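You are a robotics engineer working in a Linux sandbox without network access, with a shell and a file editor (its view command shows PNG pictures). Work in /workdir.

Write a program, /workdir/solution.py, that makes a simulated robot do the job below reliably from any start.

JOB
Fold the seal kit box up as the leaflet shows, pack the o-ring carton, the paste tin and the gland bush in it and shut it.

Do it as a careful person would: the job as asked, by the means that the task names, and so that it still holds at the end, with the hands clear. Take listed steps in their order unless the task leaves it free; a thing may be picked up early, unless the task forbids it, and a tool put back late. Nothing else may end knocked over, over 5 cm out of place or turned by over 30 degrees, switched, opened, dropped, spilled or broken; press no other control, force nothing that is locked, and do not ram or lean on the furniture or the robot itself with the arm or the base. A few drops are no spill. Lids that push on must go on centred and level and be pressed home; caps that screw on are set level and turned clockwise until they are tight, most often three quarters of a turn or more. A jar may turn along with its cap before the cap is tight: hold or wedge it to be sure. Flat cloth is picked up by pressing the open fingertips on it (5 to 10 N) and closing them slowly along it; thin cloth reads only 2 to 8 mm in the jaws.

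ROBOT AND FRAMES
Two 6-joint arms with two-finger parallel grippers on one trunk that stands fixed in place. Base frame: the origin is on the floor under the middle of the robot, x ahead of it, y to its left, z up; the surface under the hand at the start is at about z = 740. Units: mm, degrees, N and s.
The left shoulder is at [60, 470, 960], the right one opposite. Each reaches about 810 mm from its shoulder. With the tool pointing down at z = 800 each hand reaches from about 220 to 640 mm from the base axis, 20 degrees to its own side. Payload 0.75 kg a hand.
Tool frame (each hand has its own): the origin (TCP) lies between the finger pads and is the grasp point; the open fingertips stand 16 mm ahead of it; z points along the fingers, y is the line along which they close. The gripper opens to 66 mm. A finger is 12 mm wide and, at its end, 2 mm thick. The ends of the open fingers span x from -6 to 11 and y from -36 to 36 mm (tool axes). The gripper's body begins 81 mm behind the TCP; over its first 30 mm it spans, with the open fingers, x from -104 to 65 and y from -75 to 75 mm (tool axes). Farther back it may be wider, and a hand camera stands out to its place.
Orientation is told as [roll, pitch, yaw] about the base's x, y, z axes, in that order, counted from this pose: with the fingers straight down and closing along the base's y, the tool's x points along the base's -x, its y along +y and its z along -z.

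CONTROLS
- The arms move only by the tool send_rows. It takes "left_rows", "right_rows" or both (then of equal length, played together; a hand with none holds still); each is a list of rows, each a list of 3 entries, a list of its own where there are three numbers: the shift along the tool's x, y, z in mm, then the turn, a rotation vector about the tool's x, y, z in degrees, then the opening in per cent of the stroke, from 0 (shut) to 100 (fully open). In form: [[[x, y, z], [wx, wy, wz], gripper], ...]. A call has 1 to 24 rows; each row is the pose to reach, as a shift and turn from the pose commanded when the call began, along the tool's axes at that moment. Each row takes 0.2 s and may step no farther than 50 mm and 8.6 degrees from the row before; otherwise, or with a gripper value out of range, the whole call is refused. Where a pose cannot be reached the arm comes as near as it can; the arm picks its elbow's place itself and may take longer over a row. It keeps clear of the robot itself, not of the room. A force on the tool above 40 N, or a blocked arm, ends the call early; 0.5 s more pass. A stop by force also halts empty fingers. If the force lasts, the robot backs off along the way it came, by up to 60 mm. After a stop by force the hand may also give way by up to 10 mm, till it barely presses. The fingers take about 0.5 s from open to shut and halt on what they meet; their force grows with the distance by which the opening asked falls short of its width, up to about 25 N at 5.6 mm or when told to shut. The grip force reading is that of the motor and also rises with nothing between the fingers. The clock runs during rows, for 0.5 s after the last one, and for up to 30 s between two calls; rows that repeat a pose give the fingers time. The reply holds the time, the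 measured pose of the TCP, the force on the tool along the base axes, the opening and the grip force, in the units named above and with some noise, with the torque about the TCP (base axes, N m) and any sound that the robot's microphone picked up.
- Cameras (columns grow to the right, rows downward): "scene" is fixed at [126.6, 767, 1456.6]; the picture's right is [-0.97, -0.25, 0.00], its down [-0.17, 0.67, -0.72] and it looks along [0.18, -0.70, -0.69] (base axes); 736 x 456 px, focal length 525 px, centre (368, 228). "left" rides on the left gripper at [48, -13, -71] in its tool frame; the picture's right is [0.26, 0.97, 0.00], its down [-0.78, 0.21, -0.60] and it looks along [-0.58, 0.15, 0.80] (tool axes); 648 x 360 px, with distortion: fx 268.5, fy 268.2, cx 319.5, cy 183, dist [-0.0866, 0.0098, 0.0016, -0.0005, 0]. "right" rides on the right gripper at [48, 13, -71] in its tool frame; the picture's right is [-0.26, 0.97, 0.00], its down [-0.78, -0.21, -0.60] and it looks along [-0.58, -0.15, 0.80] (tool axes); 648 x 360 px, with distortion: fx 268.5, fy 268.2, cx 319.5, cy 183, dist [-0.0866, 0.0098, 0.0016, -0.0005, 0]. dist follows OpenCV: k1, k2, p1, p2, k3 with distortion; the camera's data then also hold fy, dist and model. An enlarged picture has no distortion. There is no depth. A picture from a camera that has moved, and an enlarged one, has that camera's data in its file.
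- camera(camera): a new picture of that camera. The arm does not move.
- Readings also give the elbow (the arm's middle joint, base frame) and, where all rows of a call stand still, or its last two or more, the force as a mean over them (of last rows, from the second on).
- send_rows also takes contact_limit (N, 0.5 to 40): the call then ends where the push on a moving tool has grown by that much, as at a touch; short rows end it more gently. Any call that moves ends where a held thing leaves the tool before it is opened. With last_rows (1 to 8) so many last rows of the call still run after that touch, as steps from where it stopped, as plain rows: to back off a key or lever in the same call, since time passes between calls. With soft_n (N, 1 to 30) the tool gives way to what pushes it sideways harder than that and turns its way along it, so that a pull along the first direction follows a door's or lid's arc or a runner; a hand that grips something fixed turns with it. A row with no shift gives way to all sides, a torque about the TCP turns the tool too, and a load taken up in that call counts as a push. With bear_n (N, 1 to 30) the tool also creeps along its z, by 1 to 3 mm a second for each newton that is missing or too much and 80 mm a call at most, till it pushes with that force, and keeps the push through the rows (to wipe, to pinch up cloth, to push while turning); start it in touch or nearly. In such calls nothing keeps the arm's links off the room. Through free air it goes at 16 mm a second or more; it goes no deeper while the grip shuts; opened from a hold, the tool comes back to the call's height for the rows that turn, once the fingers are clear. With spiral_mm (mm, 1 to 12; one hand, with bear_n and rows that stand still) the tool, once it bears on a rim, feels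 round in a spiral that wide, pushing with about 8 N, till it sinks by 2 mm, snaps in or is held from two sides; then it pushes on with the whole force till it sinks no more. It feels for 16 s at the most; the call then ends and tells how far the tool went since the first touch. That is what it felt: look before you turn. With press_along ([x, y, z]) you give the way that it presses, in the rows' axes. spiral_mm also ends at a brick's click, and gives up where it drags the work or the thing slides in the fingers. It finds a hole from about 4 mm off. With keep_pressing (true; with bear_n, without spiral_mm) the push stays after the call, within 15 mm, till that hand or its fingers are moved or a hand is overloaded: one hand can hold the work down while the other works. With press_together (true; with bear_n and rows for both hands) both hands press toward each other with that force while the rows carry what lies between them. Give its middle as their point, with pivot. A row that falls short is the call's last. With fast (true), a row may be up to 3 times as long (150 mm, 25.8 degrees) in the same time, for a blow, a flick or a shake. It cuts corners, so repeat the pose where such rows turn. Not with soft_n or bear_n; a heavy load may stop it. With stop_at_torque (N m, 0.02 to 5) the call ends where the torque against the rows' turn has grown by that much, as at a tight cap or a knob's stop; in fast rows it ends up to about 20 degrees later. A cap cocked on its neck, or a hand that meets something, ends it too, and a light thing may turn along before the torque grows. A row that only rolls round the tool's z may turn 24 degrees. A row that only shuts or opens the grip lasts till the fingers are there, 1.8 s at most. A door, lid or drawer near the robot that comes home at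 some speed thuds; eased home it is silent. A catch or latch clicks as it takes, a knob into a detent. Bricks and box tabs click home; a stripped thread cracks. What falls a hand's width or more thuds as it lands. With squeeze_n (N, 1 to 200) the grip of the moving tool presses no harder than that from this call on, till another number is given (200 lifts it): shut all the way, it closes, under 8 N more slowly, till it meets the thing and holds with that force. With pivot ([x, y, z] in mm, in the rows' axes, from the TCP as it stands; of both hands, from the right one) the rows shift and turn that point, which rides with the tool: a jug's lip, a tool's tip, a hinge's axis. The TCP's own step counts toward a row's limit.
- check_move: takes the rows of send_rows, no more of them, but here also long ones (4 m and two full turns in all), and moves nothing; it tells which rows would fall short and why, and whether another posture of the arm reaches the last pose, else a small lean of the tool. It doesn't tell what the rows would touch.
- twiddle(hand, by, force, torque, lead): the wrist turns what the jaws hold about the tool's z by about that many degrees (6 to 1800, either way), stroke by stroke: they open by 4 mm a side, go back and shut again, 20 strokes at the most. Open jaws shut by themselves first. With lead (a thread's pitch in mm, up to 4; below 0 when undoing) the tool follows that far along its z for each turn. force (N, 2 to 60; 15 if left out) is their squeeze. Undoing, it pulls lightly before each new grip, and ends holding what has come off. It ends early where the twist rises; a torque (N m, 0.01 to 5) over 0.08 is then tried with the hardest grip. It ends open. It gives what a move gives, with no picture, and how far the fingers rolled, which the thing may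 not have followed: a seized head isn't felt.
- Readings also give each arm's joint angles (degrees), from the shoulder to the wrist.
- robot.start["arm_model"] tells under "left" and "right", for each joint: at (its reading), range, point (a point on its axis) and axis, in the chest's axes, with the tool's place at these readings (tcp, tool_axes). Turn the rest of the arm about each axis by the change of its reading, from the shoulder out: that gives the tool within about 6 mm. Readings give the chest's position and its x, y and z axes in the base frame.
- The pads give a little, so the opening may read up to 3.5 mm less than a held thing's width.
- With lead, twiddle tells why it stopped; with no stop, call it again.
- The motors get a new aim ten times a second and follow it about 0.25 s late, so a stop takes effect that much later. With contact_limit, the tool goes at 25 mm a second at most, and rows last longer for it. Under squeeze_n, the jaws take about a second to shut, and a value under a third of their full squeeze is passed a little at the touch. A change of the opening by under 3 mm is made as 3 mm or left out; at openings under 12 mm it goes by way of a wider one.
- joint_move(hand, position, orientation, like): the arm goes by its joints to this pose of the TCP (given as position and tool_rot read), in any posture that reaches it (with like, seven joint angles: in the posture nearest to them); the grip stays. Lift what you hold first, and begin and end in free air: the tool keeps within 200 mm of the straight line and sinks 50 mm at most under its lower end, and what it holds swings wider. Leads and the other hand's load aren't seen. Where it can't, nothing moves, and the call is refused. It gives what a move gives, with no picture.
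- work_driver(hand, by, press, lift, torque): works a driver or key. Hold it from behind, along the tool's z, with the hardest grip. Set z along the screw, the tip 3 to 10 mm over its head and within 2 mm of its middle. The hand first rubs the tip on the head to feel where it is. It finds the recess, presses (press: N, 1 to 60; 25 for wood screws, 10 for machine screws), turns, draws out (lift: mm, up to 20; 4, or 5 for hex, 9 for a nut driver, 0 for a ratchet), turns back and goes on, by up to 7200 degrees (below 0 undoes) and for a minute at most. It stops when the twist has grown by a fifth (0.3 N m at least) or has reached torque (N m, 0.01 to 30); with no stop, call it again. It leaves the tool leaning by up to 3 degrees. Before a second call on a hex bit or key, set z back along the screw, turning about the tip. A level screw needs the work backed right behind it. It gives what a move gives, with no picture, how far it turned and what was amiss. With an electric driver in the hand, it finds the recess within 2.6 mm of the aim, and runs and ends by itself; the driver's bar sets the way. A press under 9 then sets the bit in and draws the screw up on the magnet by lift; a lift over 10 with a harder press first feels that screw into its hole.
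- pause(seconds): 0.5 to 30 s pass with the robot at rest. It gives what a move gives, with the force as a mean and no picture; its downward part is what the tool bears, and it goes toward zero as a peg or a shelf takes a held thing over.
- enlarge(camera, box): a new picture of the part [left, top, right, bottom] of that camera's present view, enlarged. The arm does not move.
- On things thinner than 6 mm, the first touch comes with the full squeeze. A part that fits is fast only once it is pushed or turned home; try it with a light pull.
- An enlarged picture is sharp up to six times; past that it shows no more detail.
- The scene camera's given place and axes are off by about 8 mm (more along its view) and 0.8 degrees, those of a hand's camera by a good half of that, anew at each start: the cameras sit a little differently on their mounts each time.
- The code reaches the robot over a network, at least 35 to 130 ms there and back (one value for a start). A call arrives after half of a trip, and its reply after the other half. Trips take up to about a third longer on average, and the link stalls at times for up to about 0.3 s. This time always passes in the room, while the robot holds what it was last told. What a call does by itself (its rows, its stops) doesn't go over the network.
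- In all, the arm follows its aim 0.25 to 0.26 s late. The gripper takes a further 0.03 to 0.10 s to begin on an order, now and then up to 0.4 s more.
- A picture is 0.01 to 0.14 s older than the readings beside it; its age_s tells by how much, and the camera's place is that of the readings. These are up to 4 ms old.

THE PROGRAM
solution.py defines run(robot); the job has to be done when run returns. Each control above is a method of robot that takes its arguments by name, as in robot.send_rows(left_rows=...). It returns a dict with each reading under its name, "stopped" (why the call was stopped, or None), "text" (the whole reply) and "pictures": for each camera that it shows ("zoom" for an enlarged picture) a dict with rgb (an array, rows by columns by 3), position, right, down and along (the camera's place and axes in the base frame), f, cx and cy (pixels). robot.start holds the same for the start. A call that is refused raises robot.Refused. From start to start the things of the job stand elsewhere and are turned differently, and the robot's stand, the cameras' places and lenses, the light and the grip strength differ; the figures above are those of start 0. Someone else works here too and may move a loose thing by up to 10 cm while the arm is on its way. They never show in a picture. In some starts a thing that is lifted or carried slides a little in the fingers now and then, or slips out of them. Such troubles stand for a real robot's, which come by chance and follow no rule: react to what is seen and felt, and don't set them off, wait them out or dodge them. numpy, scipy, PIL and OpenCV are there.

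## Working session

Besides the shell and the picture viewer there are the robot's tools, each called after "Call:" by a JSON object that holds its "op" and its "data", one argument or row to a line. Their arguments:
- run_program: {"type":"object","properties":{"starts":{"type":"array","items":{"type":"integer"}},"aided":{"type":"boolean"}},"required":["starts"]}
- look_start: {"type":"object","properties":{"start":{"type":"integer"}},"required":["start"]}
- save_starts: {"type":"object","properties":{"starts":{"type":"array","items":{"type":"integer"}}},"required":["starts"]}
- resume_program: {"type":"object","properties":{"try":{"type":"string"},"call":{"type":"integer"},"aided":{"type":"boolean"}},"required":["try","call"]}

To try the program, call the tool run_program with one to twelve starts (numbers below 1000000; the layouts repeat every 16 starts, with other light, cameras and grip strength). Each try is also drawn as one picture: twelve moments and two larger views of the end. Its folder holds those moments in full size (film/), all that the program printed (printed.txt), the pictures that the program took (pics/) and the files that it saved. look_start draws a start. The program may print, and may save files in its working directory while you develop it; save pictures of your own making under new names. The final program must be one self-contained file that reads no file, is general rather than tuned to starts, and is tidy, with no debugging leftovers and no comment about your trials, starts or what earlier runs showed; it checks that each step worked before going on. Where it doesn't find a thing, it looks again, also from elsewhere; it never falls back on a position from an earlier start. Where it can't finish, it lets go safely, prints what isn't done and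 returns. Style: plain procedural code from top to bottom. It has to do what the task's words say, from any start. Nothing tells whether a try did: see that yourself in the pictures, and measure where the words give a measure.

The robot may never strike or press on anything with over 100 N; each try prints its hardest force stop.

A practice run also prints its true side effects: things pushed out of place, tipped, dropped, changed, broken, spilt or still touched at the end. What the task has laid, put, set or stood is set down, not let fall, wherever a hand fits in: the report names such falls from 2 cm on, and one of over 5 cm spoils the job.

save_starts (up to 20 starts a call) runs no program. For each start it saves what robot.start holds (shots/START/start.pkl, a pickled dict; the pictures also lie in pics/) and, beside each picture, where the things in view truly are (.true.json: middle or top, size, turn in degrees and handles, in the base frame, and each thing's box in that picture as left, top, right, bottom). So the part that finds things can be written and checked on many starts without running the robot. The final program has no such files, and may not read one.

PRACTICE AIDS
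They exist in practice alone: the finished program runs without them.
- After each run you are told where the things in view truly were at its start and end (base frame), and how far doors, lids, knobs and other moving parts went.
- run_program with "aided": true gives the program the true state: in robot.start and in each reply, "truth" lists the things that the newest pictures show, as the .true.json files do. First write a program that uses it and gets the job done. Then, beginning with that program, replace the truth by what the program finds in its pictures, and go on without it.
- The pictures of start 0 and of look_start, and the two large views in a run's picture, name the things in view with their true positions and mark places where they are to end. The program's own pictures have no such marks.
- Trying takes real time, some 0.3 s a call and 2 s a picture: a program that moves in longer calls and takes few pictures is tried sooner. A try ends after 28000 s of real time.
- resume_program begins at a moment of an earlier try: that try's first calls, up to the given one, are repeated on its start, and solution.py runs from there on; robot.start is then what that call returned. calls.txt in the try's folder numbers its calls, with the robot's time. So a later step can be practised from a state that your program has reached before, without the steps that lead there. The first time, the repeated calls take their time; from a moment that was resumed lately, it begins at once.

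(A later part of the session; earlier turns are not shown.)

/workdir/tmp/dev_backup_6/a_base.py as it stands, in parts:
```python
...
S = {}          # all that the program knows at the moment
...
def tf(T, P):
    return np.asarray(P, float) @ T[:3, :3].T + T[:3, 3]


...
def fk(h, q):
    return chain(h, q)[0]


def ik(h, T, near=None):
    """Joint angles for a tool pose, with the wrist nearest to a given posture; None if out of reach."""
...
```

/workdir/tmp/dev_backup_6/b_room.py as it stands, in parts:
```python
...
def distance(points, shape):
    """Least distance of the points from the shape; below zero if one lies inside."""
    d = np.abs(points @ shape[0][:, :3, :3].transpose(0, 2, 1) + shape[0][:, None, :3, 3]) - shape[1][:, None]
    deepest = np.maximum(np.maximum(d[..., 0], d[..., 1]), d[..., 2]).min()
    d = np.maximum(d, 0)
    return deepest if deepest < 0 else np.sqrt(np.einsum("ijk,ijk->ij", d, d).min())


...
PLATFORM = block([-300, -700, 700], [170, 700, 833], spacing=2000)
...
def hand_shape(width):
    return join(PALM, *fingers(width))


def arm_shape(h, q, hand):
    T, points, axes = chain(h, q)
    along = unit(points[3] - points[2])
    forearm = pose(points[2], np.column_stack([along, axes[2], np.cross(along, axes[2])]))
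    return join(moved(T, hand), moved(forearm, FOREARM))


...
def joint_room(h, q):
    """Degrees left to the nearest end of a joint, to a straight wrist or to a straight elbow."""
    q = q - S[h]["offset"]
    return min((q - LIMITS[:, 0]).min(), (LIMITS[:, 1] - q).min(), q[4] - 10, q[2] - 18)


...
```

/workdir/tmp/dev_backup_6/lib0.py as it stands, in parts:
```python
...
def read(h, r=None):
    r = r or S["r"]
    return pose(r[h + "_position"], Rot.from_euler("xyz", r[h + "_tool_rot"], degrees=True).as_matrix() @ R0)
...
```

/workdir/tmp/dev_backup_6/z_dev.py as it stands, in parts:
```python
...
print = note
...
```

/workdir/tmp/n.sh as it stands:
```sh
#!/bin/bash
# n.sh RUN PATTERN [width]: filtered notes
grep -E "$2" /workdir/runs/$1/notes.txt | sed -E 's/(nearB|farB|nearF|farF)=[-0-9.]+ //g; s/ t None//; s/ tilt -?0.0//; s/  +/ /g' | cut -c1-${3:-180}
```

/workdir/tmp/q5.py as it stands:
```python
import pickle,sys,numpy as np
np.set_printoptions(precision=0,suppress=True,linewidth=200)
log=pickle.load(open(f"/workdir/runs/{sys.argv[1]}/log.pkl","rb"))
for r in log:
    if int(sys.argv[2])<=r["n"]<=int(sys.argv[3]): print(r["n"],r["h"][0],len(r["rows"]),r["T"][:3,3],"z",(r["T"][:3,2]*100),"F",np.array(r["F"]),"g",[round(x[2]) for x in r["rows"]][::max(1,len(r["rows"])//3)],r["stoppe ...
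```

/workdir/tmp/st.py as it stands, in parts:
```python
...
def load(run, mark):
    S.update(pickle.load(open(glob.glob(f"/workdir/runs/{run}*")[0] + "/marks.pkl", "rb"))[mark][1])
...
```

```bash
cd /workdir && for r in 117 139 136; do sed -n '/^far wing pinch/,/MARK far wing/p' runs/075_start$r/notes.txt | grep -v "fits" | sed -E 's/(nearB|farB|nearF|farF|front|inner|top|near|far)=[-0-9.]+ //g' | cut -c1-150; done; tmp/n.sh 075_start139 "near wing|MARK far wing" ; python3 tmp/q5.py 075_start139 419 436 | cut -c1-200
```

```text
far wing pinch: width 7.4 depth 11 back=38.4 nearW=1.1 lid=-0.8 farW=49.8 box [378.0, 93.0, 795.0] 6.0 t38
pressed 10 2.4 132.5 [-4.1  3.1 11.5] back=38.1 nearW=1.1 farW=130.8 box [383.0, 95.0, 792.0] 6.0 t38
pressed 13 2.6 133.3 [ 0.6 -0.2  9.8] back=38.1 nearW=1.1 farW=131.6 box [383.0, 95.0, 792.0] 6.0 t38
pressed 16 4.5 142.1 [ 3.4 -2.1 10.4] back=38.1 nearW=1.1 farW=138.3 box [382.0, 96.0, 792.0] 6.0 t38
pressed 19 4.5 142.3 [ 2.7 -2.5 15.6] back=38.1 nearW=1.1 farW=139.0 box [382.0, 96.0, 792.0] 6.0 t38
pressed 22 7.0 153.2 [ 1.5 -1.6 14.5] back=38.1 nearW=1.1 farW=145.3 box [382.0, 96.0, 792.0] 6.0 t38
pressed 18 4.5 142.1 [-2.   1.1  7.8] back=38.1 nearW=1.1 farW=138.2 box [382.0, 96.0, 792.0] 6.0 t38
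pressed 18.0 4.0 139.7 [-1.3  1.1  7. ] back=38.1 nearW=1.1 farW=137.0 box [382.0, 96.0, 792.0] 6.0 t38
pressed 18.0 3.7 138.2 [-2.   1.1  8.9] back=38.1 nearW=1.1 farW=136.2 box [382.0, 96.0, 792.0] 6.0 t38
pressed 18.0 3.7 138.2 [-2.5  1.6  9.1] back=38.1 nearW=1.1 farW=135.9 box [382.0, 96.0, 792.0] 6.0 t38
pressed 18.0 3.5 137.3 [-1.9  1.7 10.4] back=38.1 nearW=1.1 farW=135.8 box [382.0, 96.0, 792.0] 6.0 t38
pressed 18.0 3.5 137.3 [-1.4  2.   8.7] back=38.1 nearW=1.1 farW=135.8 box [382.0, 96.0, 792.0] 6.0 t38
look 23 far wing call 553 t None clear 0.75 box [384.6  92.  786.7] 4.1 tilt 34.7 back=35 farW=82 || OFF -0.3 -0.4 0.3 
MARK far wing call 553 t None
far wing pinch: width 1.9 depth 14 back=36.1 nearW=20.0 farW=82.5 box [393.0, 94.0, 790.0] 5.0 t36
look 25 far wing call 577 t None clear 0.75 box [401.3  89.  785.5] 4.4 tilt 33.7 back=34 nearW=21 farW=80 || OFF -0.1 -0.4 0.3 
near wing pinch: width 5.9 depth 11 back=35.7 nearW=57.8 farW=81.6 box [422.0, 91.0, 793.0] 5.0 t36
pressed 10 4.5 143.3 [ 4.  -2.7  6.1] back=35.8 nearW=142.3 farW=81.6 box [412.0, 92.0, 789.0] 5.0 t36
pressed 13 5.0 145.2 [ 3.6 -1.4 11.8] back=35.8 nearW=145.0 farW=81.6 box [412.0, 92.0, 789.0] 5.0 t36
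pressed 16 6.1 150.2 [ 1.6 -0.5 16.4] back=35.8 nearW=149.5 farW=81.6 box [412.0, 92.0, 789.0] 5.0 t36
pressed 13.6 6.1 150.4 [ 6.5 -1.7  8.4] back=35.8 nearW=149.2 farW=81.6 box [412.0, 93.0, 789.0] 5.0 t36
pressed 11.9 5.8 149.2 [ 2.3 -0.2  5.1] back=35.8 nearW=147.6 farW=81.6 box [412.0, 93.0, 789.0] 5.0 t36
pressed 10.8 5.1 146.4 [ 3.2 -0.4  4.8] back=35.8 nearW=145.0 farW=81.6 box [412.0, 93.0, 789.0] 5.0 t36
pressed 11.1 5.1 146.2 [ 4.1 -1.5  6. ] back=35.8 nearW=145.4 farW=81.6 box [412.0, 93.0, 789.0] 5.0 t36
pressed 11.5 5.1 146.1 [ 2.2 -0.3  6.5] back=35.8 nearW=145.6 farW=81.6 box [412.0, 93.0, 789.0] 5.0 t36
pressed 12.0 5.3 147.0 [-3.   0.2  7.8] back=35.8 nearW=145.4 farW=81.6 box [412.0, 93.0, 789.0] 5.0 t36
look 26 near wing call 608 t None clear 0.76 box [402.7  90.2 785.6] 4.6 tilt 33.8 back=34 nearW=87 farW=80 || OFF 0.3 -0.6 0.3 
MARK near wing call 608 t None
caught 42.6 of 46.3 slant -2.8 skated False back=35.4 nearW=88.0 lid=-1.6 flap=0.9 farW=81.6 box [408.0, 92.0, 787.0] 5.0 t34 [-0.1  4.2 -2. ]
flap left (1, 0) stroke: width 40.0 True back=35.4 nearW=88.0 flap=47.5 farW=81.6 box [408.0, 93.0, 789.0] 5.0 t35
look 27 flap call 620 t None clear 0.76 box [402.4  90.6 785.6] 4.6 tilt 33.8 back=34 flap=21 nearW=87 farW=80 || OFF 0.4 -0.6 0.3 
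flap pinch: width 5.0 depth 11 back=35.5 nearW=88.0 flap=62.5 farW=81.6 box [412.0, 85.0, 788.0] 5.0 t35
pressed 10 3.8 133.3 [ 3.7 -5.4 14.1] back=35.6 nearW=88.0 flap=133.0 farW=81.6 box [412.0, 93.0, 789.0] 5.0 t36
pressed 8.5 3.7 133.0 [ 3.8 -5.3  9.5] back=35.6 nearW=88.0 flap=132.4 farW=81.6 box [412.0, 93.0, 789.0] 5.0 t36
pressed 7.0 3.2 130.9 [ 1.9 -2.4  7.2] back=35.6 nearW=88.0 flap=129.8 farW=81.6 box [411.0, 93.0, 789.0] 5.0 t36
pressed 6.6 2.9 129.6 [ 0.2 -1.5  6.1] back=35.6 nearW=88.0 flap=128.3 farW=81.6 box [411.0, 93.0, 789.0] 5.0 t36
pressed 6.8 2.7 128.7 [-1.2 -0.8  8. ] back=35.6 nearW=88.0 flap=127.4 farW=81.6 box [411.0, 93.0, 789.0] 5.0 t36
pressed 7.4 2.7 128.7 [ 0.  -1.5  8.9] back=35.6 nearW=88.0 flap=127.4 farW=81.6 box [411.0, 93.0, 789.0] 5.0 t36
pressed 8.1 2.9 129.5 [-0.6  0.1 11.1] back=35.6 nearW=88.0 flap=128.1 farW=81.6 box [411.0, 93.0, 789.0] 5.0 t36
look 28 flap call 648 t None clear 0.75 box [402.9  92.7 787.7] 4.5 tilt 35.5 back=35 flap=76 nearW=86 farW=80 || OFF 0.1 -0.3 0.3 
MARK flap call 648 t None
MARK fold_lid_flaps call 648 t None
rock: width 8.6 back=36.2 lid=-0.7 box [409.0, 95.0, 789.0] 5.0 t36
rocked 8.6 back=36.6 lid=-0.7 box [409.0, 81.0, 742.0] 5.0 t0
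look 29 back call 657 t None clear 0.79 box [403.8  80.2 740. ] 4.5 tilt -0.0 back=37 flap=76 nearW=87 farW=80 || OFF 0.9 -0.5 0.2 
item o-ring carton 0 [ 266.5 -111. ] 0.7440839
drag to [350.  55.] 8 by far left
far pinch: width 1.9 depth 14 back=36.8 farW=81.6 box [411.0, 80.0, 742.0] 5.0 t0
look 30 far call 672 t None clear 0.77 box [351.5  57.7 740. ] 8.7 tilt 0.0 back=37 flap=76 nearW=87 farW=81 || OFF 0.5 -0.8 0.4 
over o-ring carton [-1. -2.] 0.43219072
grasp o-ring carton 49.4
carried 49.4 True
look 31 floor call 691 t None clear 0.77 box [351.2  57.5 740. ] 8.6 tilt 0.0 back=37 flap=76 nearW=87 farW=81 || OFF 0.3 -0.6 0.3 
item o-ring carton 0 [392.   74.8] 0.64153665
over o-ring carton [-3.4 -2.5] 0.5706266
grasp o-ring carton 49.3
carried 49.3 True
look 32 floor call 712 t None clear 0.78 box [351.4  57.8 740. ] 8.7 tilt 0.0 back=37 flap=76 nearW=87 farW=80 || OFF 0.6 -0.8 0.4 
item o-ring carton 0 [388.5  87. ] 0.62744546
MARK o-ring carton call 715 t None
item paste tin 0 [ 489.2 -181.2] 0.7465551
over paste tin [-1.2 -0.4] 0.7495299
grasp paste tin 46.6
carried 46.6 True
look 33 floor call 734 t None clear 0.78 box [351.3  57.7 740. ] 8.7 tilt 0.0 back=37 flap=76 nearW=87 farW=81 || OFF 0.5 -0.8 0.3 
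item paste tin 0 [325.3  75.9] 0.54727054
MARK paste tin call 737 t None
item gland bush 0 [ 630.  -140.4] 0.5850603
over gland bush [-1.8 -0.6] 0.6344987
grasp gland bush 41.4
carried 41.4 True
look 34 floor call 755 t None clear 0.78 box [349.   59.8 740. ] 9.0 tilt 0.0 back=37 flap=76 nearW=87 farW=80 || OFF 0.4 -0.6 0.3 
item gland bush 0 [380.7  35.6] 0.67826027
MARK gland bush call 758 t None
MARK pack_all call 758 t None
#763 hold r at [  1.3 -79.2  56.5] err [ 1.3 -1.6 -2.7] F [ 1.7  1.1 11.9] w 0.0 | back=36.9 flap=76.7 box [355.0, 60.0, 742.0] 9.0 t0
#767 lid0 l at [  2.1 230.5  95.1] err [ 2.1 -0.4  0.4] F [-0.4  1.6 -4.2] w 0.0 | nearW=87.9 lid=-1.0 flap=76.7 farW=81.6 box [355.0, 59.0, 742.0] 9.
#768 lid1 l at [  3.7 175.1 151.3] err [ 3.7 -0.7  1.7] F [-0.4  1.4 -4.7] w 0.0 | nearW=87.9 lid=1.4 flap=76.7 farW=81.6 box [355.0, 59.0, 742.0] 9.0
#769 lid2 l at [  5.2  80.1 175.9] err [ 5.2 -0.1 -1. ] F [-3.5  4.9 -0.3] w 0.0 | nearW=87.9 lid=5.4 flap=76.7 farW=81.6 box [355.0, 59.0, 742.0] 9.0
#770 lid3 l at [  3.7  25.6 160.5] err [ 3.7  2.4 -2. ] F [-3.6  6.5  0.8] w 0.0 | nearW=87.9 lid=27.7 flap=76.7 farW=81.6 box [355.0, 59.0, 742.0] 9.
#771 lid4 l at [  4.7 -26.7 155.9] err [ 4.7 -7.5 30.2] F [-10.3  18.9  24.9] w 0.0 | nearW=87.9 lid=40.7 flap=76.7 farW=78.3 box [356.0, 57.0, 757.0]
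#773 before r at [  2.9 -83.3 125.2] err [ 2.9 -5.5 -2.3] F [-6.6 -7.2  0. ] w 0.0 | back=90.7 nearW=87.9 lid=40.7 flap=96.3 farW=77.8 box [362.0, 27.
#774 tucked r at [  4.4 -60.3 109.2] err [ 4.4 -4.2  0.6] F [-6.1 -6.   2.3] w 0.0 | nearW=87.9 lid=40.7 flap=127.5 farW=77.8 box [362.0, 27.0, 741.0]
#775 down l at [ 11.8 -38.3 136.7] err [11.8 -7.9 29.6] F [-5.2 14.  23.1] w 0.0 | nearW=87.9 lid=40.9 flap=119.7 farW=77.2 box [370.0, 15.0, 741.0] 9
#775 down r at [  3.2 -65.   84. ] err [ 3.2 -2.8  0.4] F [ 2.1 -0.6  1.8] w 0.0 | nearW=87.9 lid=40.9 flap=119.7 farW=77.2 box [370.0, 15.0, 741.0] 9
#776 down l at [ 15.4 -47.4 136.1] err [ 15.4 -11.2  43.1] F [-7.5 18.4 30.6] w 0.0 | nearW=87.9 lid=40.9 flap=123.6 farW=76.9 box [375.0, 7.0, 741.0]
#776 down r at [  4.5 -67.5  67.8] err [ 4.5 -2.6  2. ] F [1.7 0.3 3. ] w 0.0 | nearW=87.9 lid=40.9 flap=123.6 farW=76.9 box [375.0, 7.0, 741.0] 8.0 t
stopped: stopped in row 4 (left hand): the force on the tool passed its limit at 40 N (the readings are from after the stop); the commanded pose is no
#777 down l at [ 17.8 -52.5 136.9] err [0. 0. 0.] F [ 1.1 -1.8  1.4] w 0.0 | nearW=87.9 lid=40.6 flap=126.3 farW=77.1 box [379.0, 1.0, 741.0] 8.0 t0
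#777 down r at [  5.1 -70.8  64.4] err [0. 0. 0.] F [ 0.4 -0.5 -1.6] w 0.0 | nearW=87.9 lid=40.6 flap=126.3 farW=77.1 box [379.0, 1.0, 741.0] 8.0 t0
#778 free l at [ 18.  -52.2 137.2] err [0.2 0.3 0.4] F [ 1.7 -0.5  2.6] w 0.0 | nearW=87.9 lid=40.3 flap=80.0 farW=77.1 box [379.0, 1.0, 741.0] 8.0 t0
stopped: stopped in row 14 (left hand): the force on the tool passed its limit at 40 N (the readings are from after the stop); the commanded pose is n
#779 home2 l at [ 23.1 -58.7 137. ] err [0. 0. 0.] F [ 2.3 -1.9  3.7] w 0.0 | nearW=87.9 lid=40.6 flap=78.5 farW=76.8 box [385.0, -5.0, 741.0] 8.0 t0
#780 off l at [ 21.  -38.7 168.5] err [-0.  -0.6  3.3] F [ 4.8 -7.1 -2.5] w 0.0 | nearW=87.9 lid=31.0 flap=77.3 farW=76.8 box [385.0, -6.0, 741.0] 8.0
catch up right True 0.7 0.4
catch up left True 6.7 1.2
look 35 lid call 796 t None clear 0.76 box [378.3  -6.7 740. ] 7.8 tilt -0.0 back=46 lid=17 flap=82 nearW=87 farW=80 || OFF 0.9 -0.8 0.2 flap:82/77 fa
#801 hold r at [  0.5 -76.9  57.4] err [ 0.5  0.7 -1.8] F [ 0.4  2.6 13.6] w 0.8 | back=43.8 box [385.0, -7.0, 741.0] 8.0 t0
#806 lid0 l at [  3.7 186.2 147.7] err [ 3.7 -0.4  5.2] F [ 0.8  0.7 -4.9] w 0.0 | nearW=87.9 lid=19.9 flap=77.2 farW=76.8 box [385.0, -7.0, 741.0] 8.
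#807 lid1 l at [  4.3 142.5 168.2] err [4.3 0.1 3. ] F [-4.2  4.5 -0.2] w 0.0 | nearW=87.9 lid=21.4 flap=77.2 farW=76.8 box [385.0, -7.0, 741.0] 8.0 t
#808 lid2 l at [  2.7  43.2 174. ] err [ 2.7 -0.7  3.4] F [-3.5  6.6 -0.7] w 0.0 | nearW=87.9 lid=29.3 flap=77.2 farW=76.8 box [385.0, -7.0, 741.0] 8.
#809 lid3 l at [  3.3  24.  165.8] err [3.3 0.8 3.3] F [-3.9  6.9  1. ] w 0.0 | nearW=87.9 lid=32.1 flap=77.2 farW=76.8 box [385.0, -7.0, 741.0] 8.0 t
#810 lid4 l at [  4.5 -26.7 156.8] err [ 4.5 -7.5 31.1] F [-8.9 16.8 19.6] w 0.0 | nearW=87.9 lid=40.9 flap=77.2 farW=76.6 box [385.0, -8.0, 756.0] 8.
#812 before r at [  3.3 -79.7 123.5] err [ 3.3 -3.2 -0.6] F [-6.9 -5.2  1.3] w 1.0 | back=90.6 nearW=87.9 lid=40.9 flap=89.6 farW=76.4 box [391.0, -35
#813 tucked r at [  2.7 -58.9 108.7] err [ 2.7 -2.8  0.1] F [-6.9 -7.   1.5] w 0.0 | nearW=87.9 lid=40.8 flap=123.4 farW=76.4 box [391.0, -35.0, 741.0
#814 down l at [ 11.4 -37.6 141.6] err [11.4 -7.2 34.5] F [-4.8 14.2 18.6] w 0.0 | nearW=87.9 lid=41.0 flap=113.3 farW=76.1 box [398.0, -47.0, 741.0] 
#814 down r at [  2.7 -63.9  84.6] err [ 2.7 -1.7  0.9] F [1.9 0.5 3. ] w 0.0 | nearW=87.9 lid=41.0 flap=113.3 farW=76.1 box [398.0, -47.0, 741.0] 9.0
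#815 down l at [ 14.8 -47.1 141.1] err [ 14.8 -10.9  48. ] F [-6.4 17.3 24.8] w 0.0 | nearW=87.9 lid=41.1 flap=118.4 farW=76.0 box [403.0, -55.0, 741.
#815 down r at [  3.4 -66.2  67.3] err [ 3.4 -1.3  1.4] F [1.2 0.2 3.3] w 0.0 | nearW=87.9 lid=41.1 flap=118.4 farW=76.0 box [403.0, -55.0, 741.0] 8.0
#816 down l at [ 17.5 -54.4 140.6] err [ 17.5 -14.   62.2] F [-9.  20.1 31. ] w 0.0 | nearW=87.9 lid=41.1 flap=120.4 farW=76.0 box [406.0, -63.0, 741.
#816 down r at [  4.4 -71.6  62. ] err [ 4.4 -2.6  1.2] F [ 1.2 -1.2  3.2] w 0.0 | nearW=87.9 lid=41.1 flap=120.4 farW=76.0 box [406.0, -63.0, 741.0] 
#817 free l at [ 17.7 -54.6 140.6] err [ 17.7 -14.3  62.2] F [-8.3 20.4 30.8] w 0.0 | nearW=87.9 lid=41.0 flap=72.1 farW=76.0 box [407.0, -63.0, 741.0
#818 off l at [  4.  -19.6 109.5] err [ 4.  -0.8  3.6] F [ 4.2 -6.6 -1.1] w 0.0 | back=90.5 nearW=87.9 lid=38.2 flap=71.3 farW=75.5 box [407.0, -63.0,
look 36 lid call 833 t None clear 0.73 box [402.1 -69.1 740. ] 8.3 tilt -0.0 back=41 lid=19 flap=68 nearW=88 farW=66 || OFF 2.1 -4.6 0.8 nearB:84/88 f
#836 hold r at [ -3.3 -78.7  53.3] err [-3.3 -1.2 -5.9] F [ 0.2 -0.1 10.6] w 0.0 | box [407.0, -65.0, 741.0] 8.0 t0
#839 lid0 l at [ -1.1 197.7 131.9] err [-1.1  1.2 -2.3] F [-3.5  2.9  0.4] w 0.2 | nearW=87.9 lid=19.4 flap=66.2 farW=75.5 box [407.0, -65.0, 741.0] 8
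#840 lid1 l at [  0.3 140.  165.2] err [ 0.3  1.8 -1.1] F [-4.4  5.4  0.6] w 0.2 | nearW=87.9 lid=21.9 flap=66.2 farW=75.5 box [407.0, -65.0, 741.0] 8
#841 lid2 l at [ -0.2  41.4 168.5] err [-0.2  1.7 -0.6] F [-4.6  8.2  0.2] w 0.2 | nearW=87.9 lid=29.8 flap=66.2 farW=75.5 box [407.0, -65.0, 741.0] 8
#842 lid3 l at [ -0.5  24.9 161. ] err [-0.5  1.7 -1.5] F [-4.5  8.3  0.9] w 0.2 | nearW=87.9 lid=32.7 flap=66.2 farW=75.5 box [407.0, -65.0, 741.0] 8
#843 lid4 l at [ -0.  -26.3 158.4] err [-0.  -7.1 32.7] F [-7.6 16.  18.4] w 0.3 | nearW=87.9 lid=40.9 flap=66.2 farW=75.3 box [408.0, -67.0, 759.0] 8
#845 before r at [ -0.1 -88.4 125.8] err [-0.1 -9.4 -6.4] F [-9.6 -7.8  0.2] w 0.0 | back=90.5 nearW=87.9 lid=40.8 flap=73.4 farW=75.3 box [413.0, -98
#846 tucked r at [ -1.2 -62.7 102.2] err [-1.2 -6.7 -6.4] F [-8.3 -7.  -2.5] w 0.0 | nearW=87.9 lid=40.8 flap=122.1 farW=75.3 box [413.0, -98.0, 741.0
#847 down l at [  6.1 -37.4 141.5] err [ 6.1 -7.  34.4] F [-4.6 12.6 18.1] w 0.2 | nearW=87.9 lid=41.1 flap=131.5 farW=75.0 box [420.0, -109.0, 741.0]
#847 down r at [  1.2 -63.3  83.6] err [ 1.2 -1.2 -0. ] F [ 2.  -0.2  2.2] w 0.0 | nearW=87.9 lid=41.1 flap=131.5 farW=75.0 box [420.0, -109.0, 741.0]
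#848 down l at [  9.4 -46.7 140.8] err [  9.4 -10.4  47.8] F [-6.9 18.7 21.6] w 0.2 | nearW=87.9 lid=41.1 flap=132.1 farW=75.1 box [425.0, -118.0, 741
#848 down r at [  0.9 -66.4  66.3] err [ 0.9 -1.6  0.4] F [ 1.8 -1.   2.8] w 0.0 | nearW=87.9 lid=41.1 flap=132.1 farW=75.1 box [425.0, -118.0, 741.0]
#849 down l at [ 11.9 -54.  140.4] err [ 11.9 -13.7  62. ] F [-9.  21.9 28.5] w 0.2 | nearW=87.9 lid=41.1 flap=134.1 farW=75.2 box [428.0, -125.0, 741
#849 down r at [  1.7 -69.6  60.2] err [ 1.7 -0.5 -0.6] F [ 2.  -0.5  3.1] w 0.0 | nearW=87.9 lid=41.1 flap=134.1 farW=75.2 box [428.0, -125.0, 741.0]
#850 free l at [ 12.1 -54.6 140.3] err [ 12.1 -14.3  62. ] F [-7.5 19.6 27.9] w 0.2 | nearW=87.9 lid=41.1 flap=106.6 farW=75.2 box [429.0, -125.0, 741
#851 off l at [  3.3 -18.1 108.8] err [3.3 0.7 2.9] F [  5.9 -10.1   0.4] w 0.3 | back=88.6 nearW=87.9 lid=40.4 flap=79.4 farW=75.2 box [429.0, -125.0
look 37 lid call 876 t None clear 0.77 box [ 434. -155.  740.] 8.4 tilt -0.0 back=45 lid=21 flap=75 nearW=87 farW=68 || OFF 1.9 -0.9 0.4 farW:68/75
drag to [434. -55.] 8 by far right
far pinch: width 1.9 depth 14 back=45.3 box [440.0, -154.0, 741.0] 9.0 t0
look 38 far call 888 t None clear 0.79 box [434.5 -57.6 740. ] 9.2 tilt 0.0 back=43 lid=22 flap=69 nearW=86 farW=71 || OFF 1.5 -1.2 0.4 flap:69/75 far
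#893 hold r at [ -1.  -77.2  55.7] err [-1.   0.4 -3.5] F [ 5.4  1.  15. ] w 0.0 | box [441.0, -57.0, 741.0] 9.0 t0
#898 lid0 l at [  2.8 182.4 146.5] err [ 2.8 -1.8  3.2] F [-4.   4.7  0.5] w 0.0 | nearW=87.8 lid=20.6 flap=75.0 farW=75.2 box [441.0, -57.0, 741.0] 9
#899 lid1 l at [  2.9 129.7 170.4] err [ 2.9 -1.2  2.4] F [-4.1  4.9  0.6] w 0.0 | nearW=87.8 lid=22.9 flap=75.0 farW=75.2 box [441.0, -57.0, 741.0] 9
#900 lid2 l at [  2.4  32.2 169.9] err [ 2.4 -0.8  3.5] F [-4.4  8.7  0.1] w 0.0 | nearW=87.8 lid=30.7 flap=75.0 farW=75.2 box [441.0, -57.0, 742.0] 9
#901 lid3 l at [  2.4  23.1 165.2] err [ 2.4 -0.1  2.8] F [-3.9  8.8  1.7] w 0.0 | nearW=87.8 lid=33.4 flap=75.0 farW=75.2 box [441.0, -57.0, 741.0] 9
#902 lid4 l at [  2.9 -26.7 157.1] err [ 2.9 -7.5 31.4] F [-6.8 14.4 15.1] w 0.0 | nearW=87.8 lid=40.9 flap=75.0 farW=75.0 box [441.0, -59.0, 757.0] 9
#904 before r at [ -0.7 -87.3 126.3] err [-0.7 -8.4 -5. ] F [-9.6 -6.1  0.5] w 0.0 | back=90.5 nearW=87.8 lid=40.8 flap=85.8 farW=75.0 box [448.0, -86
#905 tucked r at [  0.7 -58.8 107.6] err [ 0.7 -2.7 -1. ] F [-5.8 -4.6  1.8] w 0.0 | nearW=87.8 lid=40.8 flap=130.4 farW=75.0 box [448.0, -86.0, 741.0
#906 down l at [ 10.5 -37.8 142.2] err [10.5 -7.4 35.1] F [-6.  14.5 15.4] w 0.0 | nearW=87.8 lid=41.1 flap=131.3 farW=74.7 box [456.0, -97.0, 741.0] 
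#906 down r at [  1.  -62.7  83.8] err [ 1.  -0.6  0.2] F [ 1.9 -1.1  3.8] w 0.0 | nearW=87.8 lid=41.1 flap=131.3 farW=74.7 box [456.0, -97.0, 741.0] 
#907 down l at [ 14.  -46.4 141.3] err [ 14.  -10.1  48.3] F [-5.7 16.4 20.3] w 0.0 | nearW=87.8 lid=41.1 flap=132.3 farW=74.9 box [460.0, -105.0, 741
#907 down r at [  1.  -64.9  66.4] err [1.  0.  0.5] F [ 1.  -0.8  2.9] w 0.0 | nearW=87.8 lid=41.1 flap=132.3 farW=74.9 box [460.0, -105.0, 741.0] 9.
#908 down l at [ 16.6 -53.1 140.9] err [ 16.6 -12.8  62.5] F [-7.5 18.3 25.9] w 0.0 | nearW=87.8 lid=41.1 flap=131.6 farW=75.0 box [464.0, -112.0, 741
#908 down r at [  2.  -70.5  61.4] err [ 2.  -1.5  0.6] F [ 1.3 -1.   2.1] w 0.0 | nearW=87.8 lid=41.1 flap=131.6 farW=75.0 box [464.0, -112.0, 741.0]
#909 free l at [ 16.8 -53.7 140.9] err [ 16.8 -13.4  62.5] F [-6.6 18.5 25.4] w 0.0 | nearW=87.8 lid=41.0 flap=96.8 farW=75.1 box [464.0, -112.0, 741.
#910 off l at [  2.9 -18.6 109.6] err [8.6 0.2 4.2] F [ 6.3 -8.8 -1.5] w 0.0 | back=89.5 nearW=87.8 lid=39.5 flap=78.0 farW=75.1 box [464.0, -113.0, 7
TROUBLE the box was lost from sight
TROUBLE the box was lost from sight
TROUBLE the box was lost from sight
END the box was lost from sight
MARK end call 993 t 2465.5
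far wing pinch: width 6.0 depth 12 back=38.3 nearW=1.1 lid=-0.8 farW=54.0 box [371.0, 97.0, 795.0] 5.0 t38
pressed 10 3.0 134.3 [-2.1  0.9  7.9] back=38.1 nearW=1.1 farW=132.5 box [379.0, 98.0, 792.0] 6.0 t38
pressed 13 3.0 134.4 [1.3 0.2 8.8] back=38.1 nearW=1.1 farW=132.8 box [379.0, 98.0, 792.0] 6.0 t38
pressed 16 3.8 137.7 [ 5.2 -2.8  9.7] back=38.1 nearW=1.1 farW=136.6 box [379.0, 98.0, 792.0] 6.0 t38
pressed 19 5.0 142.8 [ 3.6 -2.7 13.1] back=38.1 nearW=1.1 farW=139.9 box [378.0, 99.0, 792.0] 6.0 t38
pressed 22 8.2 155.0 [ 2.1 -0.7 14.4] back=38.1 nearW=1.1 farW=147.7 box [378.0, 99.0, 792.0] 6.0 t38
pressed 18 4.8 141.8 [ 2.1 -1.5  5.6] back=38.1 nearW=1.1 farW=138.8 box [377.0, 99.0, 792.0] 6.0 t38
pressed 18.0 3.8 137.6 [ 2.9 -1.4  4.6] back=38.1 nearW=1.1 farW=136.3 box [377.0, 99.0, 792.0] 6.0 t38
pressed 18.0 3.8 137.5 [1.4 0.  4.4] back=38.1 nearW=1.1 farW=136.1 box [377.0, 99.0, 792.0] 6.0 t38
pressed 18.0 3.8 137.4 [ 1.4 -0.4  5.3] back=38.1 nearW=1.1 farW=136.0 box [377.0, 99.0, 792.0] 6.0 t38
pressed 18.0 3.8 137.4 [ 1.4 -0.1  4.8] back=38.1 nearW=1.1 farW=135.7 box [377.0, 99.0, 792.0] 6.0 t38
pressed 18.0 3.5 136.0 [ 2.3 -0.5  5.4] back=38.1 nearW=1.1 farW=135.5 box [377.0, 99.0, 792.0] 6.0 t38
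look 19 far wing call 419 t None clear 0.75 box [383.6  89.4 786.2] 2.9 tilt 34.2 back=34 farW=83 || OFF 0.8 -0.7 0.5 
MARK far wing call 419 t None
far wing pinch: width 6.1 depth 13 back=37.4 nearW=1.4 farW=58.4 box [336.0, 90.0, 793.0] 6.0 t37
pressed 10 4.6 141.4 [-1.6  1.6 10.4] back=37.3 nearW=1.4 farW=141.7 box [345.0, 92.0, 791.0] 6.0 t37
pressed 13 6.1 147.2 [ 0.4 -0.4 12.3] back=37.3 nearW=1.4 farW=146.8 box [345.0, 92.0, 791.0] 6.0 t37
pressed 11.0 6.1 147.2 [-3.3  0.4 10.3] back=37.3 nearW=1.4 farW=146.6 box [345.0, 92.0, 791.0] 6.0 t37
pressed 10.4 5.7 145.6 [-0.3  0.3  4.4] back=37.3 nearW=1.4 farW=145.3 box [345.0, 92.0, 791.0] 6.0 t37
pressed 10.6 5.3 144.0 [-2.   0.6  7.1] back=37.3 nearW=1.4 farW=144.6 box [345.0, 92.0, 791.0] 6.0 t37
pressed 11.6 5.3 144.1 [-1.   1.2 10.6] back=37.3 nearW=1.4 farW=144.1 box [345.0, 92.0, 791.0] 6.0 t37
pressed 12.6 5.7 145.6 [-1.5  0.6 13. ] back=37.3 nearW=1.4 farW=145.8 box [345.0, 92.0, 791.0] 6.0 t37
pressed 12.8 6.1 147.2 [-1.4  0.  14.3] back=37.3 nearW=1.4 farW=146.4 box [345.0, 92.0, 791.0] 6.0 t37
look 24 far wing call 509 t None clear 0.73 box [347.8  91.2 788.1] 5.8 tilt 35.8 back=36 farW=83 || OFF 0.1 -0.6 0.3 farW:83/87
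MARK far wing call 509 t None
far wing pinch: width 1.9 depth 14 back=36.4 nearW=1.4 lid=-1.4 farW=83.5 box [344.0, 91.0, 789.0] 6.0 t35
look 25 far wing call 519 t None clear 0.72 box [376.5  89.5 786.9] -0.2 tilt 34.8 back=35 farW=82 || OFF 0.2 -0.6 0.3 
caught 42.2 of 46.5 slant -2.8 skated False back=35.8 nearW=2.4 farW=82.4 box [374.0, 92.0, 789.0] 0.0 t36 [ 2.  -1.  -0.5]
near wing left (1, 0) stroke: width 39.1 True back=35.8 nearW=49.7 farW=82.4 box [374.0, 92.0, 789.0] 0.0 t36
look 26 near wing call 531 t None clear 0.73 box [375.   90.9 787.4] -0.2 tilt 35.3 back=35 nearW=21 farW=82 || OFF -0.2 0.4 0.1 
near wing pinch: width 0.0 depth 11 back=35.8 nearW=21.2 farW=82.4 box [374.0, 92.0, 789.0] 0.0 t36
catch up left False 44.4 0.8
look 27 near wing call 544 t None clear 0.73 box [375.   90.7 787.5] -0.2 tilt 35.4 back=35 nearW=21 farW=82 || OFF -0.3 0.2 0.1 
near wing pinch: width 0.0 depth 11 back=35.8 nearW=21.2 farW=82.4 box [374.0, 92.0, 789.0] 0.0 t36
catch up left False 39.6 0.3
look 28 near wing call 557 t None clear 0.73 box [375.   90.8 787.6] -0.2 tilt 35.4 back=35 nearW=22 farW=82 || OFF -0.2 0.2 0.1 
near wing pinch: width 0.0 depth 11 back=35.8 nearW=21.2 farW=82.4 box [374.0, 92.0, 789.0] 0.0 t36
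catch up left False 42.1 1.4
look 29 near wing call 570 t None clear 0.73 box [375.   90.6 787.6] -0.2 tilt 35.4 back=35 nearW=22 farW=82 || OFF -0.2 -0.0 0.1 
near wing pinch: width 0.0 depth 12 back=35.8 nearW=21.2 farW=82.4 box [374.0, 92.0, 789.0] 0.0 t36
catch up left False 32.3 1.6
look 30 near wing call 581 t None clear 0.73 box [374.8  90.5 787.6] -0.2 tilt 35.4 back=35 nearW=21 farW=82 || OFF -0.4 -0.1 0.1 
TROUBLE the near wing panel does not stay up
look 31 floor call 586 t None clear 0.68 box [376.   90.3 788. ] -0.3 tilt 35.8 back=36 nearW=21 farW=83 || OFF 0.8 -0.5 0.1 
MARK far wing call 586 t None
MARK far wing call 419
near wing left (-1, 0) stroke: width 39.8 True back=36.3 nearW=48.4 near=90.0 farW=85.5 far=89.8 top=91.5 box [382.0, 97.0, 790.0] 4.0 t36
fits near wing 2 [(-131, 0.17)]
fits near wing 3 [(-105, 0.16), (-222, 0.14)]
fits near wing 3 [(-41, 0.07), (-241, 0.18)]
420 l 11 [265. 299. 784.] z [   5.    5. -100.] F [-0. -1.  3.] g [81, 81, 81, 81] None [ 43.  10. 138.  -6.  29. -39.]
421 l 3 [265. 300. 765.] z [   4.    5. -100.] F [ 1. -0.  2.] g [81, 81, 81] None [ 43.  14. 138.  -6.  25. -39.]
422 l 3 [263. 298. 765.] z [   3.    5. -100.] F [-2.  4.  1.] g [81, 81, 81] None [ 43.  14. 138.  -6.  25. -39.]
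423 l 3 [264. 297. 766.] z [   4.    6. -100.] F [-2.  3. -1.] g [81, 81, 81] None [ 43.  14. 138.  -6.  25. -39.]
424 l 4 [264. 298. 758.] z [   3.    6. -100.] F [-2.  3. 22.] g [81, 81, 81, 81] None [ 43.  16. 138.  -7.  23. -38.]
425 l 7 [268. 298. 758.] z [   3.    7. -100.] F [-6.  5. 21.] g [46, 46, 46, 46] None [ 42.  16. 138.  -6.  24. -39.]
426 l 14 [285. 300. 772.] z [-73.   4. -69.] F [-9.  7. 14.] g [46, 46, 46, 46] None [ 25.  38. 106.  20.  78. -73.]
427 l 4 [285. 298. 774.] z [-72.   2. -70.] F [ 7. -1. -3.] g [74, 74, 74, 74] None [ 25.  38. 106.  20.  78. -73.]
428 l 9 [274. 295. 800.] z [-35.   4. -93.] F [-1.  2. -5.] g [81, 81, 81] None [ 32.  18. 124.  13.  55. -64.]
429 l 12 [ 334.  225. 1003.] z [-12.  18. -98.] F [-1.  2. -5.] g [100, 100, 100] None [43.  9. 88. -0. 92.  3.]
431 l 7 [242. 302. 958.] z [ 27. -17. -95.] F [ 4. -3.  2.] g [100, 100, 100, 100] None [ 47. -30. 140.  -3.  50.   8.]
433 l 12 [ 358.  104. 1001.] z [-10.  19. -98.] F [-8. 10. -5.] g [100, 100, 100] None [ 52.  32.  53.  -0. 104.   2.]
435 l 8 [ 451.  263. 1001.] z [-16.  14. -98.] F [10. -6.  2.] g [100, 100, 100, 100] None [29. 24. 66. -0. 99.  2.]
```

```bash
cd /workdir && cat > tmp/q10.py <<'E'
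exec(open("/workdir/tmp/st.py").read())
import re
out=[]
for d in sorted(glob.glob("/workdir/runs/07[15]_*")):
    M=pickle.load(open(d+"/marks.pkl","rb")); S.update(M["find_things"][1]); log=pickle.load(open(d+"/log.pkl","rb"))
    L=open(d+"/notes.txt").read().split("\n")
    N=[(float(L[i-1].split()[1]),float(L[i-1].split()[3]),*re.match(r"(.*) (left|right) (\(.*\)) stroke: width ([\d.]+) (\w+)", l).groups()) for i,l in enumerate(L) if " stroke: " in l and L[i-1].startswith("caught")]
    idx=[i for i,e in enumerate(log) if len(e["rows"])==14 and len(log[i-1]["rows"])==7 and len(log[i-2]["rows"])==4 and len({round(r[2],1) for r in e["rows"]+log[i-1]["rows"]})==1 and e["rows"][0][2]<70]
    if len(idx)!=len(N): print(d,len(idx),len(N)); continue
    for i,n in zip(idx,N):
        h=log[i]["h"]; P=lambda e: fk(h, ik(h, S[h]["base"]@e["T"], np.delete(np.array(e["j"]),2))+S[h]["offset"])
        E=P(log[i]); sg=1 if E[2,1]<0 else -1
        def tip(e,w,dy=1): 
            T=P(e); return min((tf(T,[x,sg*(w/2+y),16]) for x in (-1,10) for y in (0,2)), key=lambda p:p[2])
        a,b,c=tip(log[i-2],n[1]+7),tip(log[i-1],n[0]),tip(log[i],float(n[5]))
        out.append((d[-6:],n[2],n[4],n[6],round(n[1]-n[0],1),round(a[2]-743,1),round(b[2]-a[2],1),round(c[2]-a[2],1),round(n[1]-float(n[5]),1)))
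ok=[o for o in out if o[3]=="True"]
for k in (5,6,7): print(k,np.percentile([o[k] for o in ok],[0,5,25,50,75,95,100]))
for o in sorted(ok,key=lambda o:o[7])[:8]: print(o)
print([o for o in ok if o[0] in("art120","art139") and "near" in o[1]])
E
timeout 300 python3 tmp/q10.py; grep -n "catch up left False 44.4" -B1 runs/075_start136/notes.txt | cut -c1-80; sed -n '532,538p' runs/075_start136/calls.txt | cut -c1-200; python3 tmp/q5.py 075_start136 533 539 | cut -c1-160
```

```text
/workdir/runs/075_start117 9 8
5 [-1.1 -0.9  0.3  0.9  1.5  2.2  2.4]
6 [-0.6 -0.3 -0.1  0.   0.1  0.3  0.4]
7 [-0.8 -0.5  0.   0.3  0.7  3.7  4.9]
('art113', 'far', '(1, 0)', 'True', 0.5, np.float64(0.9), np.float64(-0.2), np.float64(-0.8), 6.7)
('art125', 'far', '(1, 0)', 'True', -1.1, np.float64(1.4), np.float64(0.1), np.float64(-0.6), 6.6)
('tart98', 'flap', '(1, 0)', 'True', -0.2, np.float64(2.1), np.float64(-0.3), np.float64(-0.6), 6.7)
('art130', 'far', '(1, 0)', 'True', 2.3, np.float64(2.0), np.float64(-0.0), np.float64(-0.6), 7.1)
('art132', 'far wing', '(1, 0)', 'True', 4.8, np.float64(2.1), np.float64(0.0), np.float64(-0.6), 6.6)
('tart98', 'far', '(1, 0)', 'True', 1.1, np.float64(2.2), np.float64(0.1), np.float64(-0.5), 6.9)
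('art112', 'far wing', '(1, 0)', 'True', 4.7, np.float64(1.7), np.float64(-0.1), np.float64(-0.5), 6.7)
('art126', 'flap', '(1, 0)', 'True', 1.3, np.float64(0.7), np.float64(0.2), np.float64(-0.3), 6.4)
[('art120', 'near', '(-1, 0)', 'True', 4.3, np.float64(1.2), np.float64(-0.2), np.float64(-0.2), 6.8), ('art139', 'near', '(1, 0)', 'True', 3.5, np.float64(1.1), np.float64(-0.3), np.float64(0.4), 7.3), ('art139', 'near wing', '(-1, 0)', 'True', 4.5, np.float64(0.9), np.float64(-0.0), np.float64(0.1), 6.7)]
192-near wing pinch: width 0.0 depth 11 back=35.8 nearB=87.6 nearF=89.6 nearW=21
193:catch up left False 44.4 0.8
532 1283.3 s send_rows
533 1284.3 s send_rows
534 1285.1 s send_rows
535 1285.9 s send_rows
536 1286.7 s send_rows
537 1287.5 s send_rows
538 1291.1 s send_rows
533 l 2 [262. 309. 785.] z [ 19.  25. -95.] F [-0. -1.  3.] g [58, 58] None [ 50.  15. 140. -28.  35. -15.]
534 l 3 [262. 309. 784.] z [ 19.  25. -95.] F [ 1. -1.  2.] g [58, 58, 58] None [ 50.  15. 140. -28.  35. -15.]
535 l 3 [262. 309. 784.] z [ 19.  25. -95.] F [1. 0. 3.] g [58, 58, 58] None [ 50.  15. 140. -28.  35. -15.]
536 l 3 [262. 309. 784.] z [ 19.  25. -95.] F [-0. -1.  3.] g [58, 58, 58] None [ 50.  15. 140. -28.  35. -15.]
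537 l 3 [262. 310. 784.] z [ 19.  25. -95.] F [-0. -0.  2.] g [58, 58, 58] None [ 49.  18. 140. -31.  31. -12.]
538 l 14 [287. 308. 815.] z [ 20.  25. -95.] F [-2.  1. -2.] g [28, 3, 0, 0] None [ 45.  14. 136. -27.  37. -21.]
539 l 7 [283. 301. 849.] z [ 20.  25. -95.] F [ 0.  0. -5.] g [45, 45, 45, 45] None [ 47.   8. 135. -23.  45. -24.]
```

```bash
cd /workdir && cat > tmp/q11.py <<'E'
exec(open("/workdir/tmp/st.py").read())
d="/workdir/runs/075_start136"
M=pickle.load(open(d+"/marks.pkl","rb")); S.update(M["look26"][1]); log=pickle.load(open(d+"/log.pkl","rb"))
for e in log:
    if e["n"] in (532,533,534,536,537,547,550,560,563,573,576):
        h=e["h"]; q=ik(h, S[h]["base"]@e["T"], np.delete(np.array(e["j"]),2)); hand=hand_shape(38)
        P=tf(e["T"],hand[2]); dd=[distance(p[None],PLATFORM) for p in P]; k=int(np.argmin(dd))
        print(e["n"], "read",e["T"][:3,3],"told",e["told"][:3,3], "d %.1f"%dd[k], hand[2][k], P[k], "told d %.1f"%distance(tf(e["told"],hand[2]),PLATFORM), "aim d %.1f"%distance(tf(fk(h,e["aim"]-S[h]["offset"]),hand[2]),PLATFORM), "arm %.1f"%distance(arm_shape(h,q,hand)[2],PLATFORM), "jr %.0f"%joint_room(h,e["aim"]), q)
print(S["left"]["offset"])
E
timeout 300 python3 tmp/q11.py; grep -h "catch up .* False" runs/07[15]*/notes.txt | sort | uniq -c | sort -rn | head; sed -n '/^look 31 /,/MARK near wing/p' runs/075_start136/notes.txt | grep -v "fits\|pressed" | cut -c1-90
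```

```text
532 read [261.  308.6 789.8] told [267.9 303.8 797.8] d 7.5 [-20. -77. -73.] [171.2 276.5 840.4] told d 15.4 aim d 13.1 arm 12.1 jr 28 [ 52.3  11.9 138.9 -29.4  38.  -15.8]
533 read [261.9 308.9 785. ] told [266.1 314.5 783. ] d 3.3 [-20. -77. -73.] [172.  277.  835.6] told d 5.9 aim d 5.9 arm 7.8 jr 25 [ 52.   12.8 139.  -30.2  36.7 -15. ]
534 read [261.8 309.2 784.3] told [268.1 317.6 777.5] d 2.7 [-20. -77. -73.] [171.9 277.2 834.9] told d 7.9 aim d 5.9 arm 7.1 jr 25 [ 52.   12.9 139.1 -30.3  36.7 -14.8]
536 read [261.7 309.4 784.2] told [272.2 323.  767.6] d 2.6 [-20. -77. -73.] [171.8 277.4 834.8] told d 12.0 aim d 5.9 arm 7.0 jr 25 [ 52.   12.9 139.1 -30.3  36.6 -14.8]
537 read [261.6 309.5 784.1] told [274.5 326.8 750.9] d 2.4 [-20. -77. -73.] [171.7 277.5 834.7] told d 9.1 aim d 8.4 arm 6.8 jr 22 [ 52.   12.9 139.1 -30.4  36.6 -14.7]
547 read [263.3 308.7 783.3] told [266.6 317.4 778.8] d 3.6 [-20. -77. -73.] [173.5 276.5 833.9] told d 6.4 aim d 5.8 arm 7.2 jr 25 [ 51.8  13.3 138.8 -30.4  36.6 -14.8]
550 read [263.1 309.1 783.1] told [270.2 326.9 753.8] d 3.4 [-20. -77. -73.] [173.3 276.9 833.7] told d 4.8 aim d 8.3 arm 6.9 jr 22 [ 51.8  13.3 138.9 -30.5  36.5 -14.7]
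560 read [263.6 287.3 782.5] told [266.3 290.9 780.4] d 3.8 [-20. -77. -73.] [173.8 254.5 832.7] told d 6.0 aim d 5.5 arm 6.8 jr 28 [ 54.6  15.4 135.  -28.7  38.7 -13.6]
563 read [263.5 287.6 782.4] told [269. 296. 757.] d 3.8 [-20. -77. -73.] [173.8 254.6 832.6] told d 3.5 aim d 8.0 arm 6.7 jr 25 [ 54.6  15.5 135.  -28.7  38.8 -13.5]
573 read [262.4 286.6 778.9] told [268.8 291.4 780. ] d 2.8 [-20. -77. -73.] [172.8 255.1 830.2] told d 8.5 aim d 5.5 arm 4.6 jr 28 [ 54.6  16.3 134.7 -28.2  38.6 -15.1]
576 read [285.4 274.5 841.5] told [293. 279. 835.] d 63.6 [-20. -77. -73.] [195.2 242.3 891.4] told d 59.1 aim d 52.3 arm 68.4 jr 37 [ 52.8   8.2 128.3 -23.4  51.  -23.9]
[-1.5  0.5  0.3  3.5 -0.5 -1. ]
      1 catch up left False 9.4 1.4
      1 catch up left False 9.3 1.5
      1 catch up left False 9.2 1.1
      1 catch up left False 9.1 1.1
      1 catch up left False 44.4 0.8
      1 catch up left False 42.1 1.4
      1 catch up left False 39.6 0.3
      1 catch up left False 32.3 1.6
      1 catch up left False 23.0 3.1
      1 catch up left False 20.0 2.6
look 31 floor call 586 t None clear 0.68 box [376.   90.3 788. ] -0.3 tilt 35.8 near=90 fa
MARK far wing call 586 t None
near wing pinch: width 4.9 depth 11 back=36.0 nearB=87.5 nearF=89.6 nearW=63.7 near=89.7 f
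look 32 near wing call 617 t None clear 0.73 box [377.7  86.3 786.3] -0.4 tilt 34.3 near=9
MARK near wing call 617 t None
```

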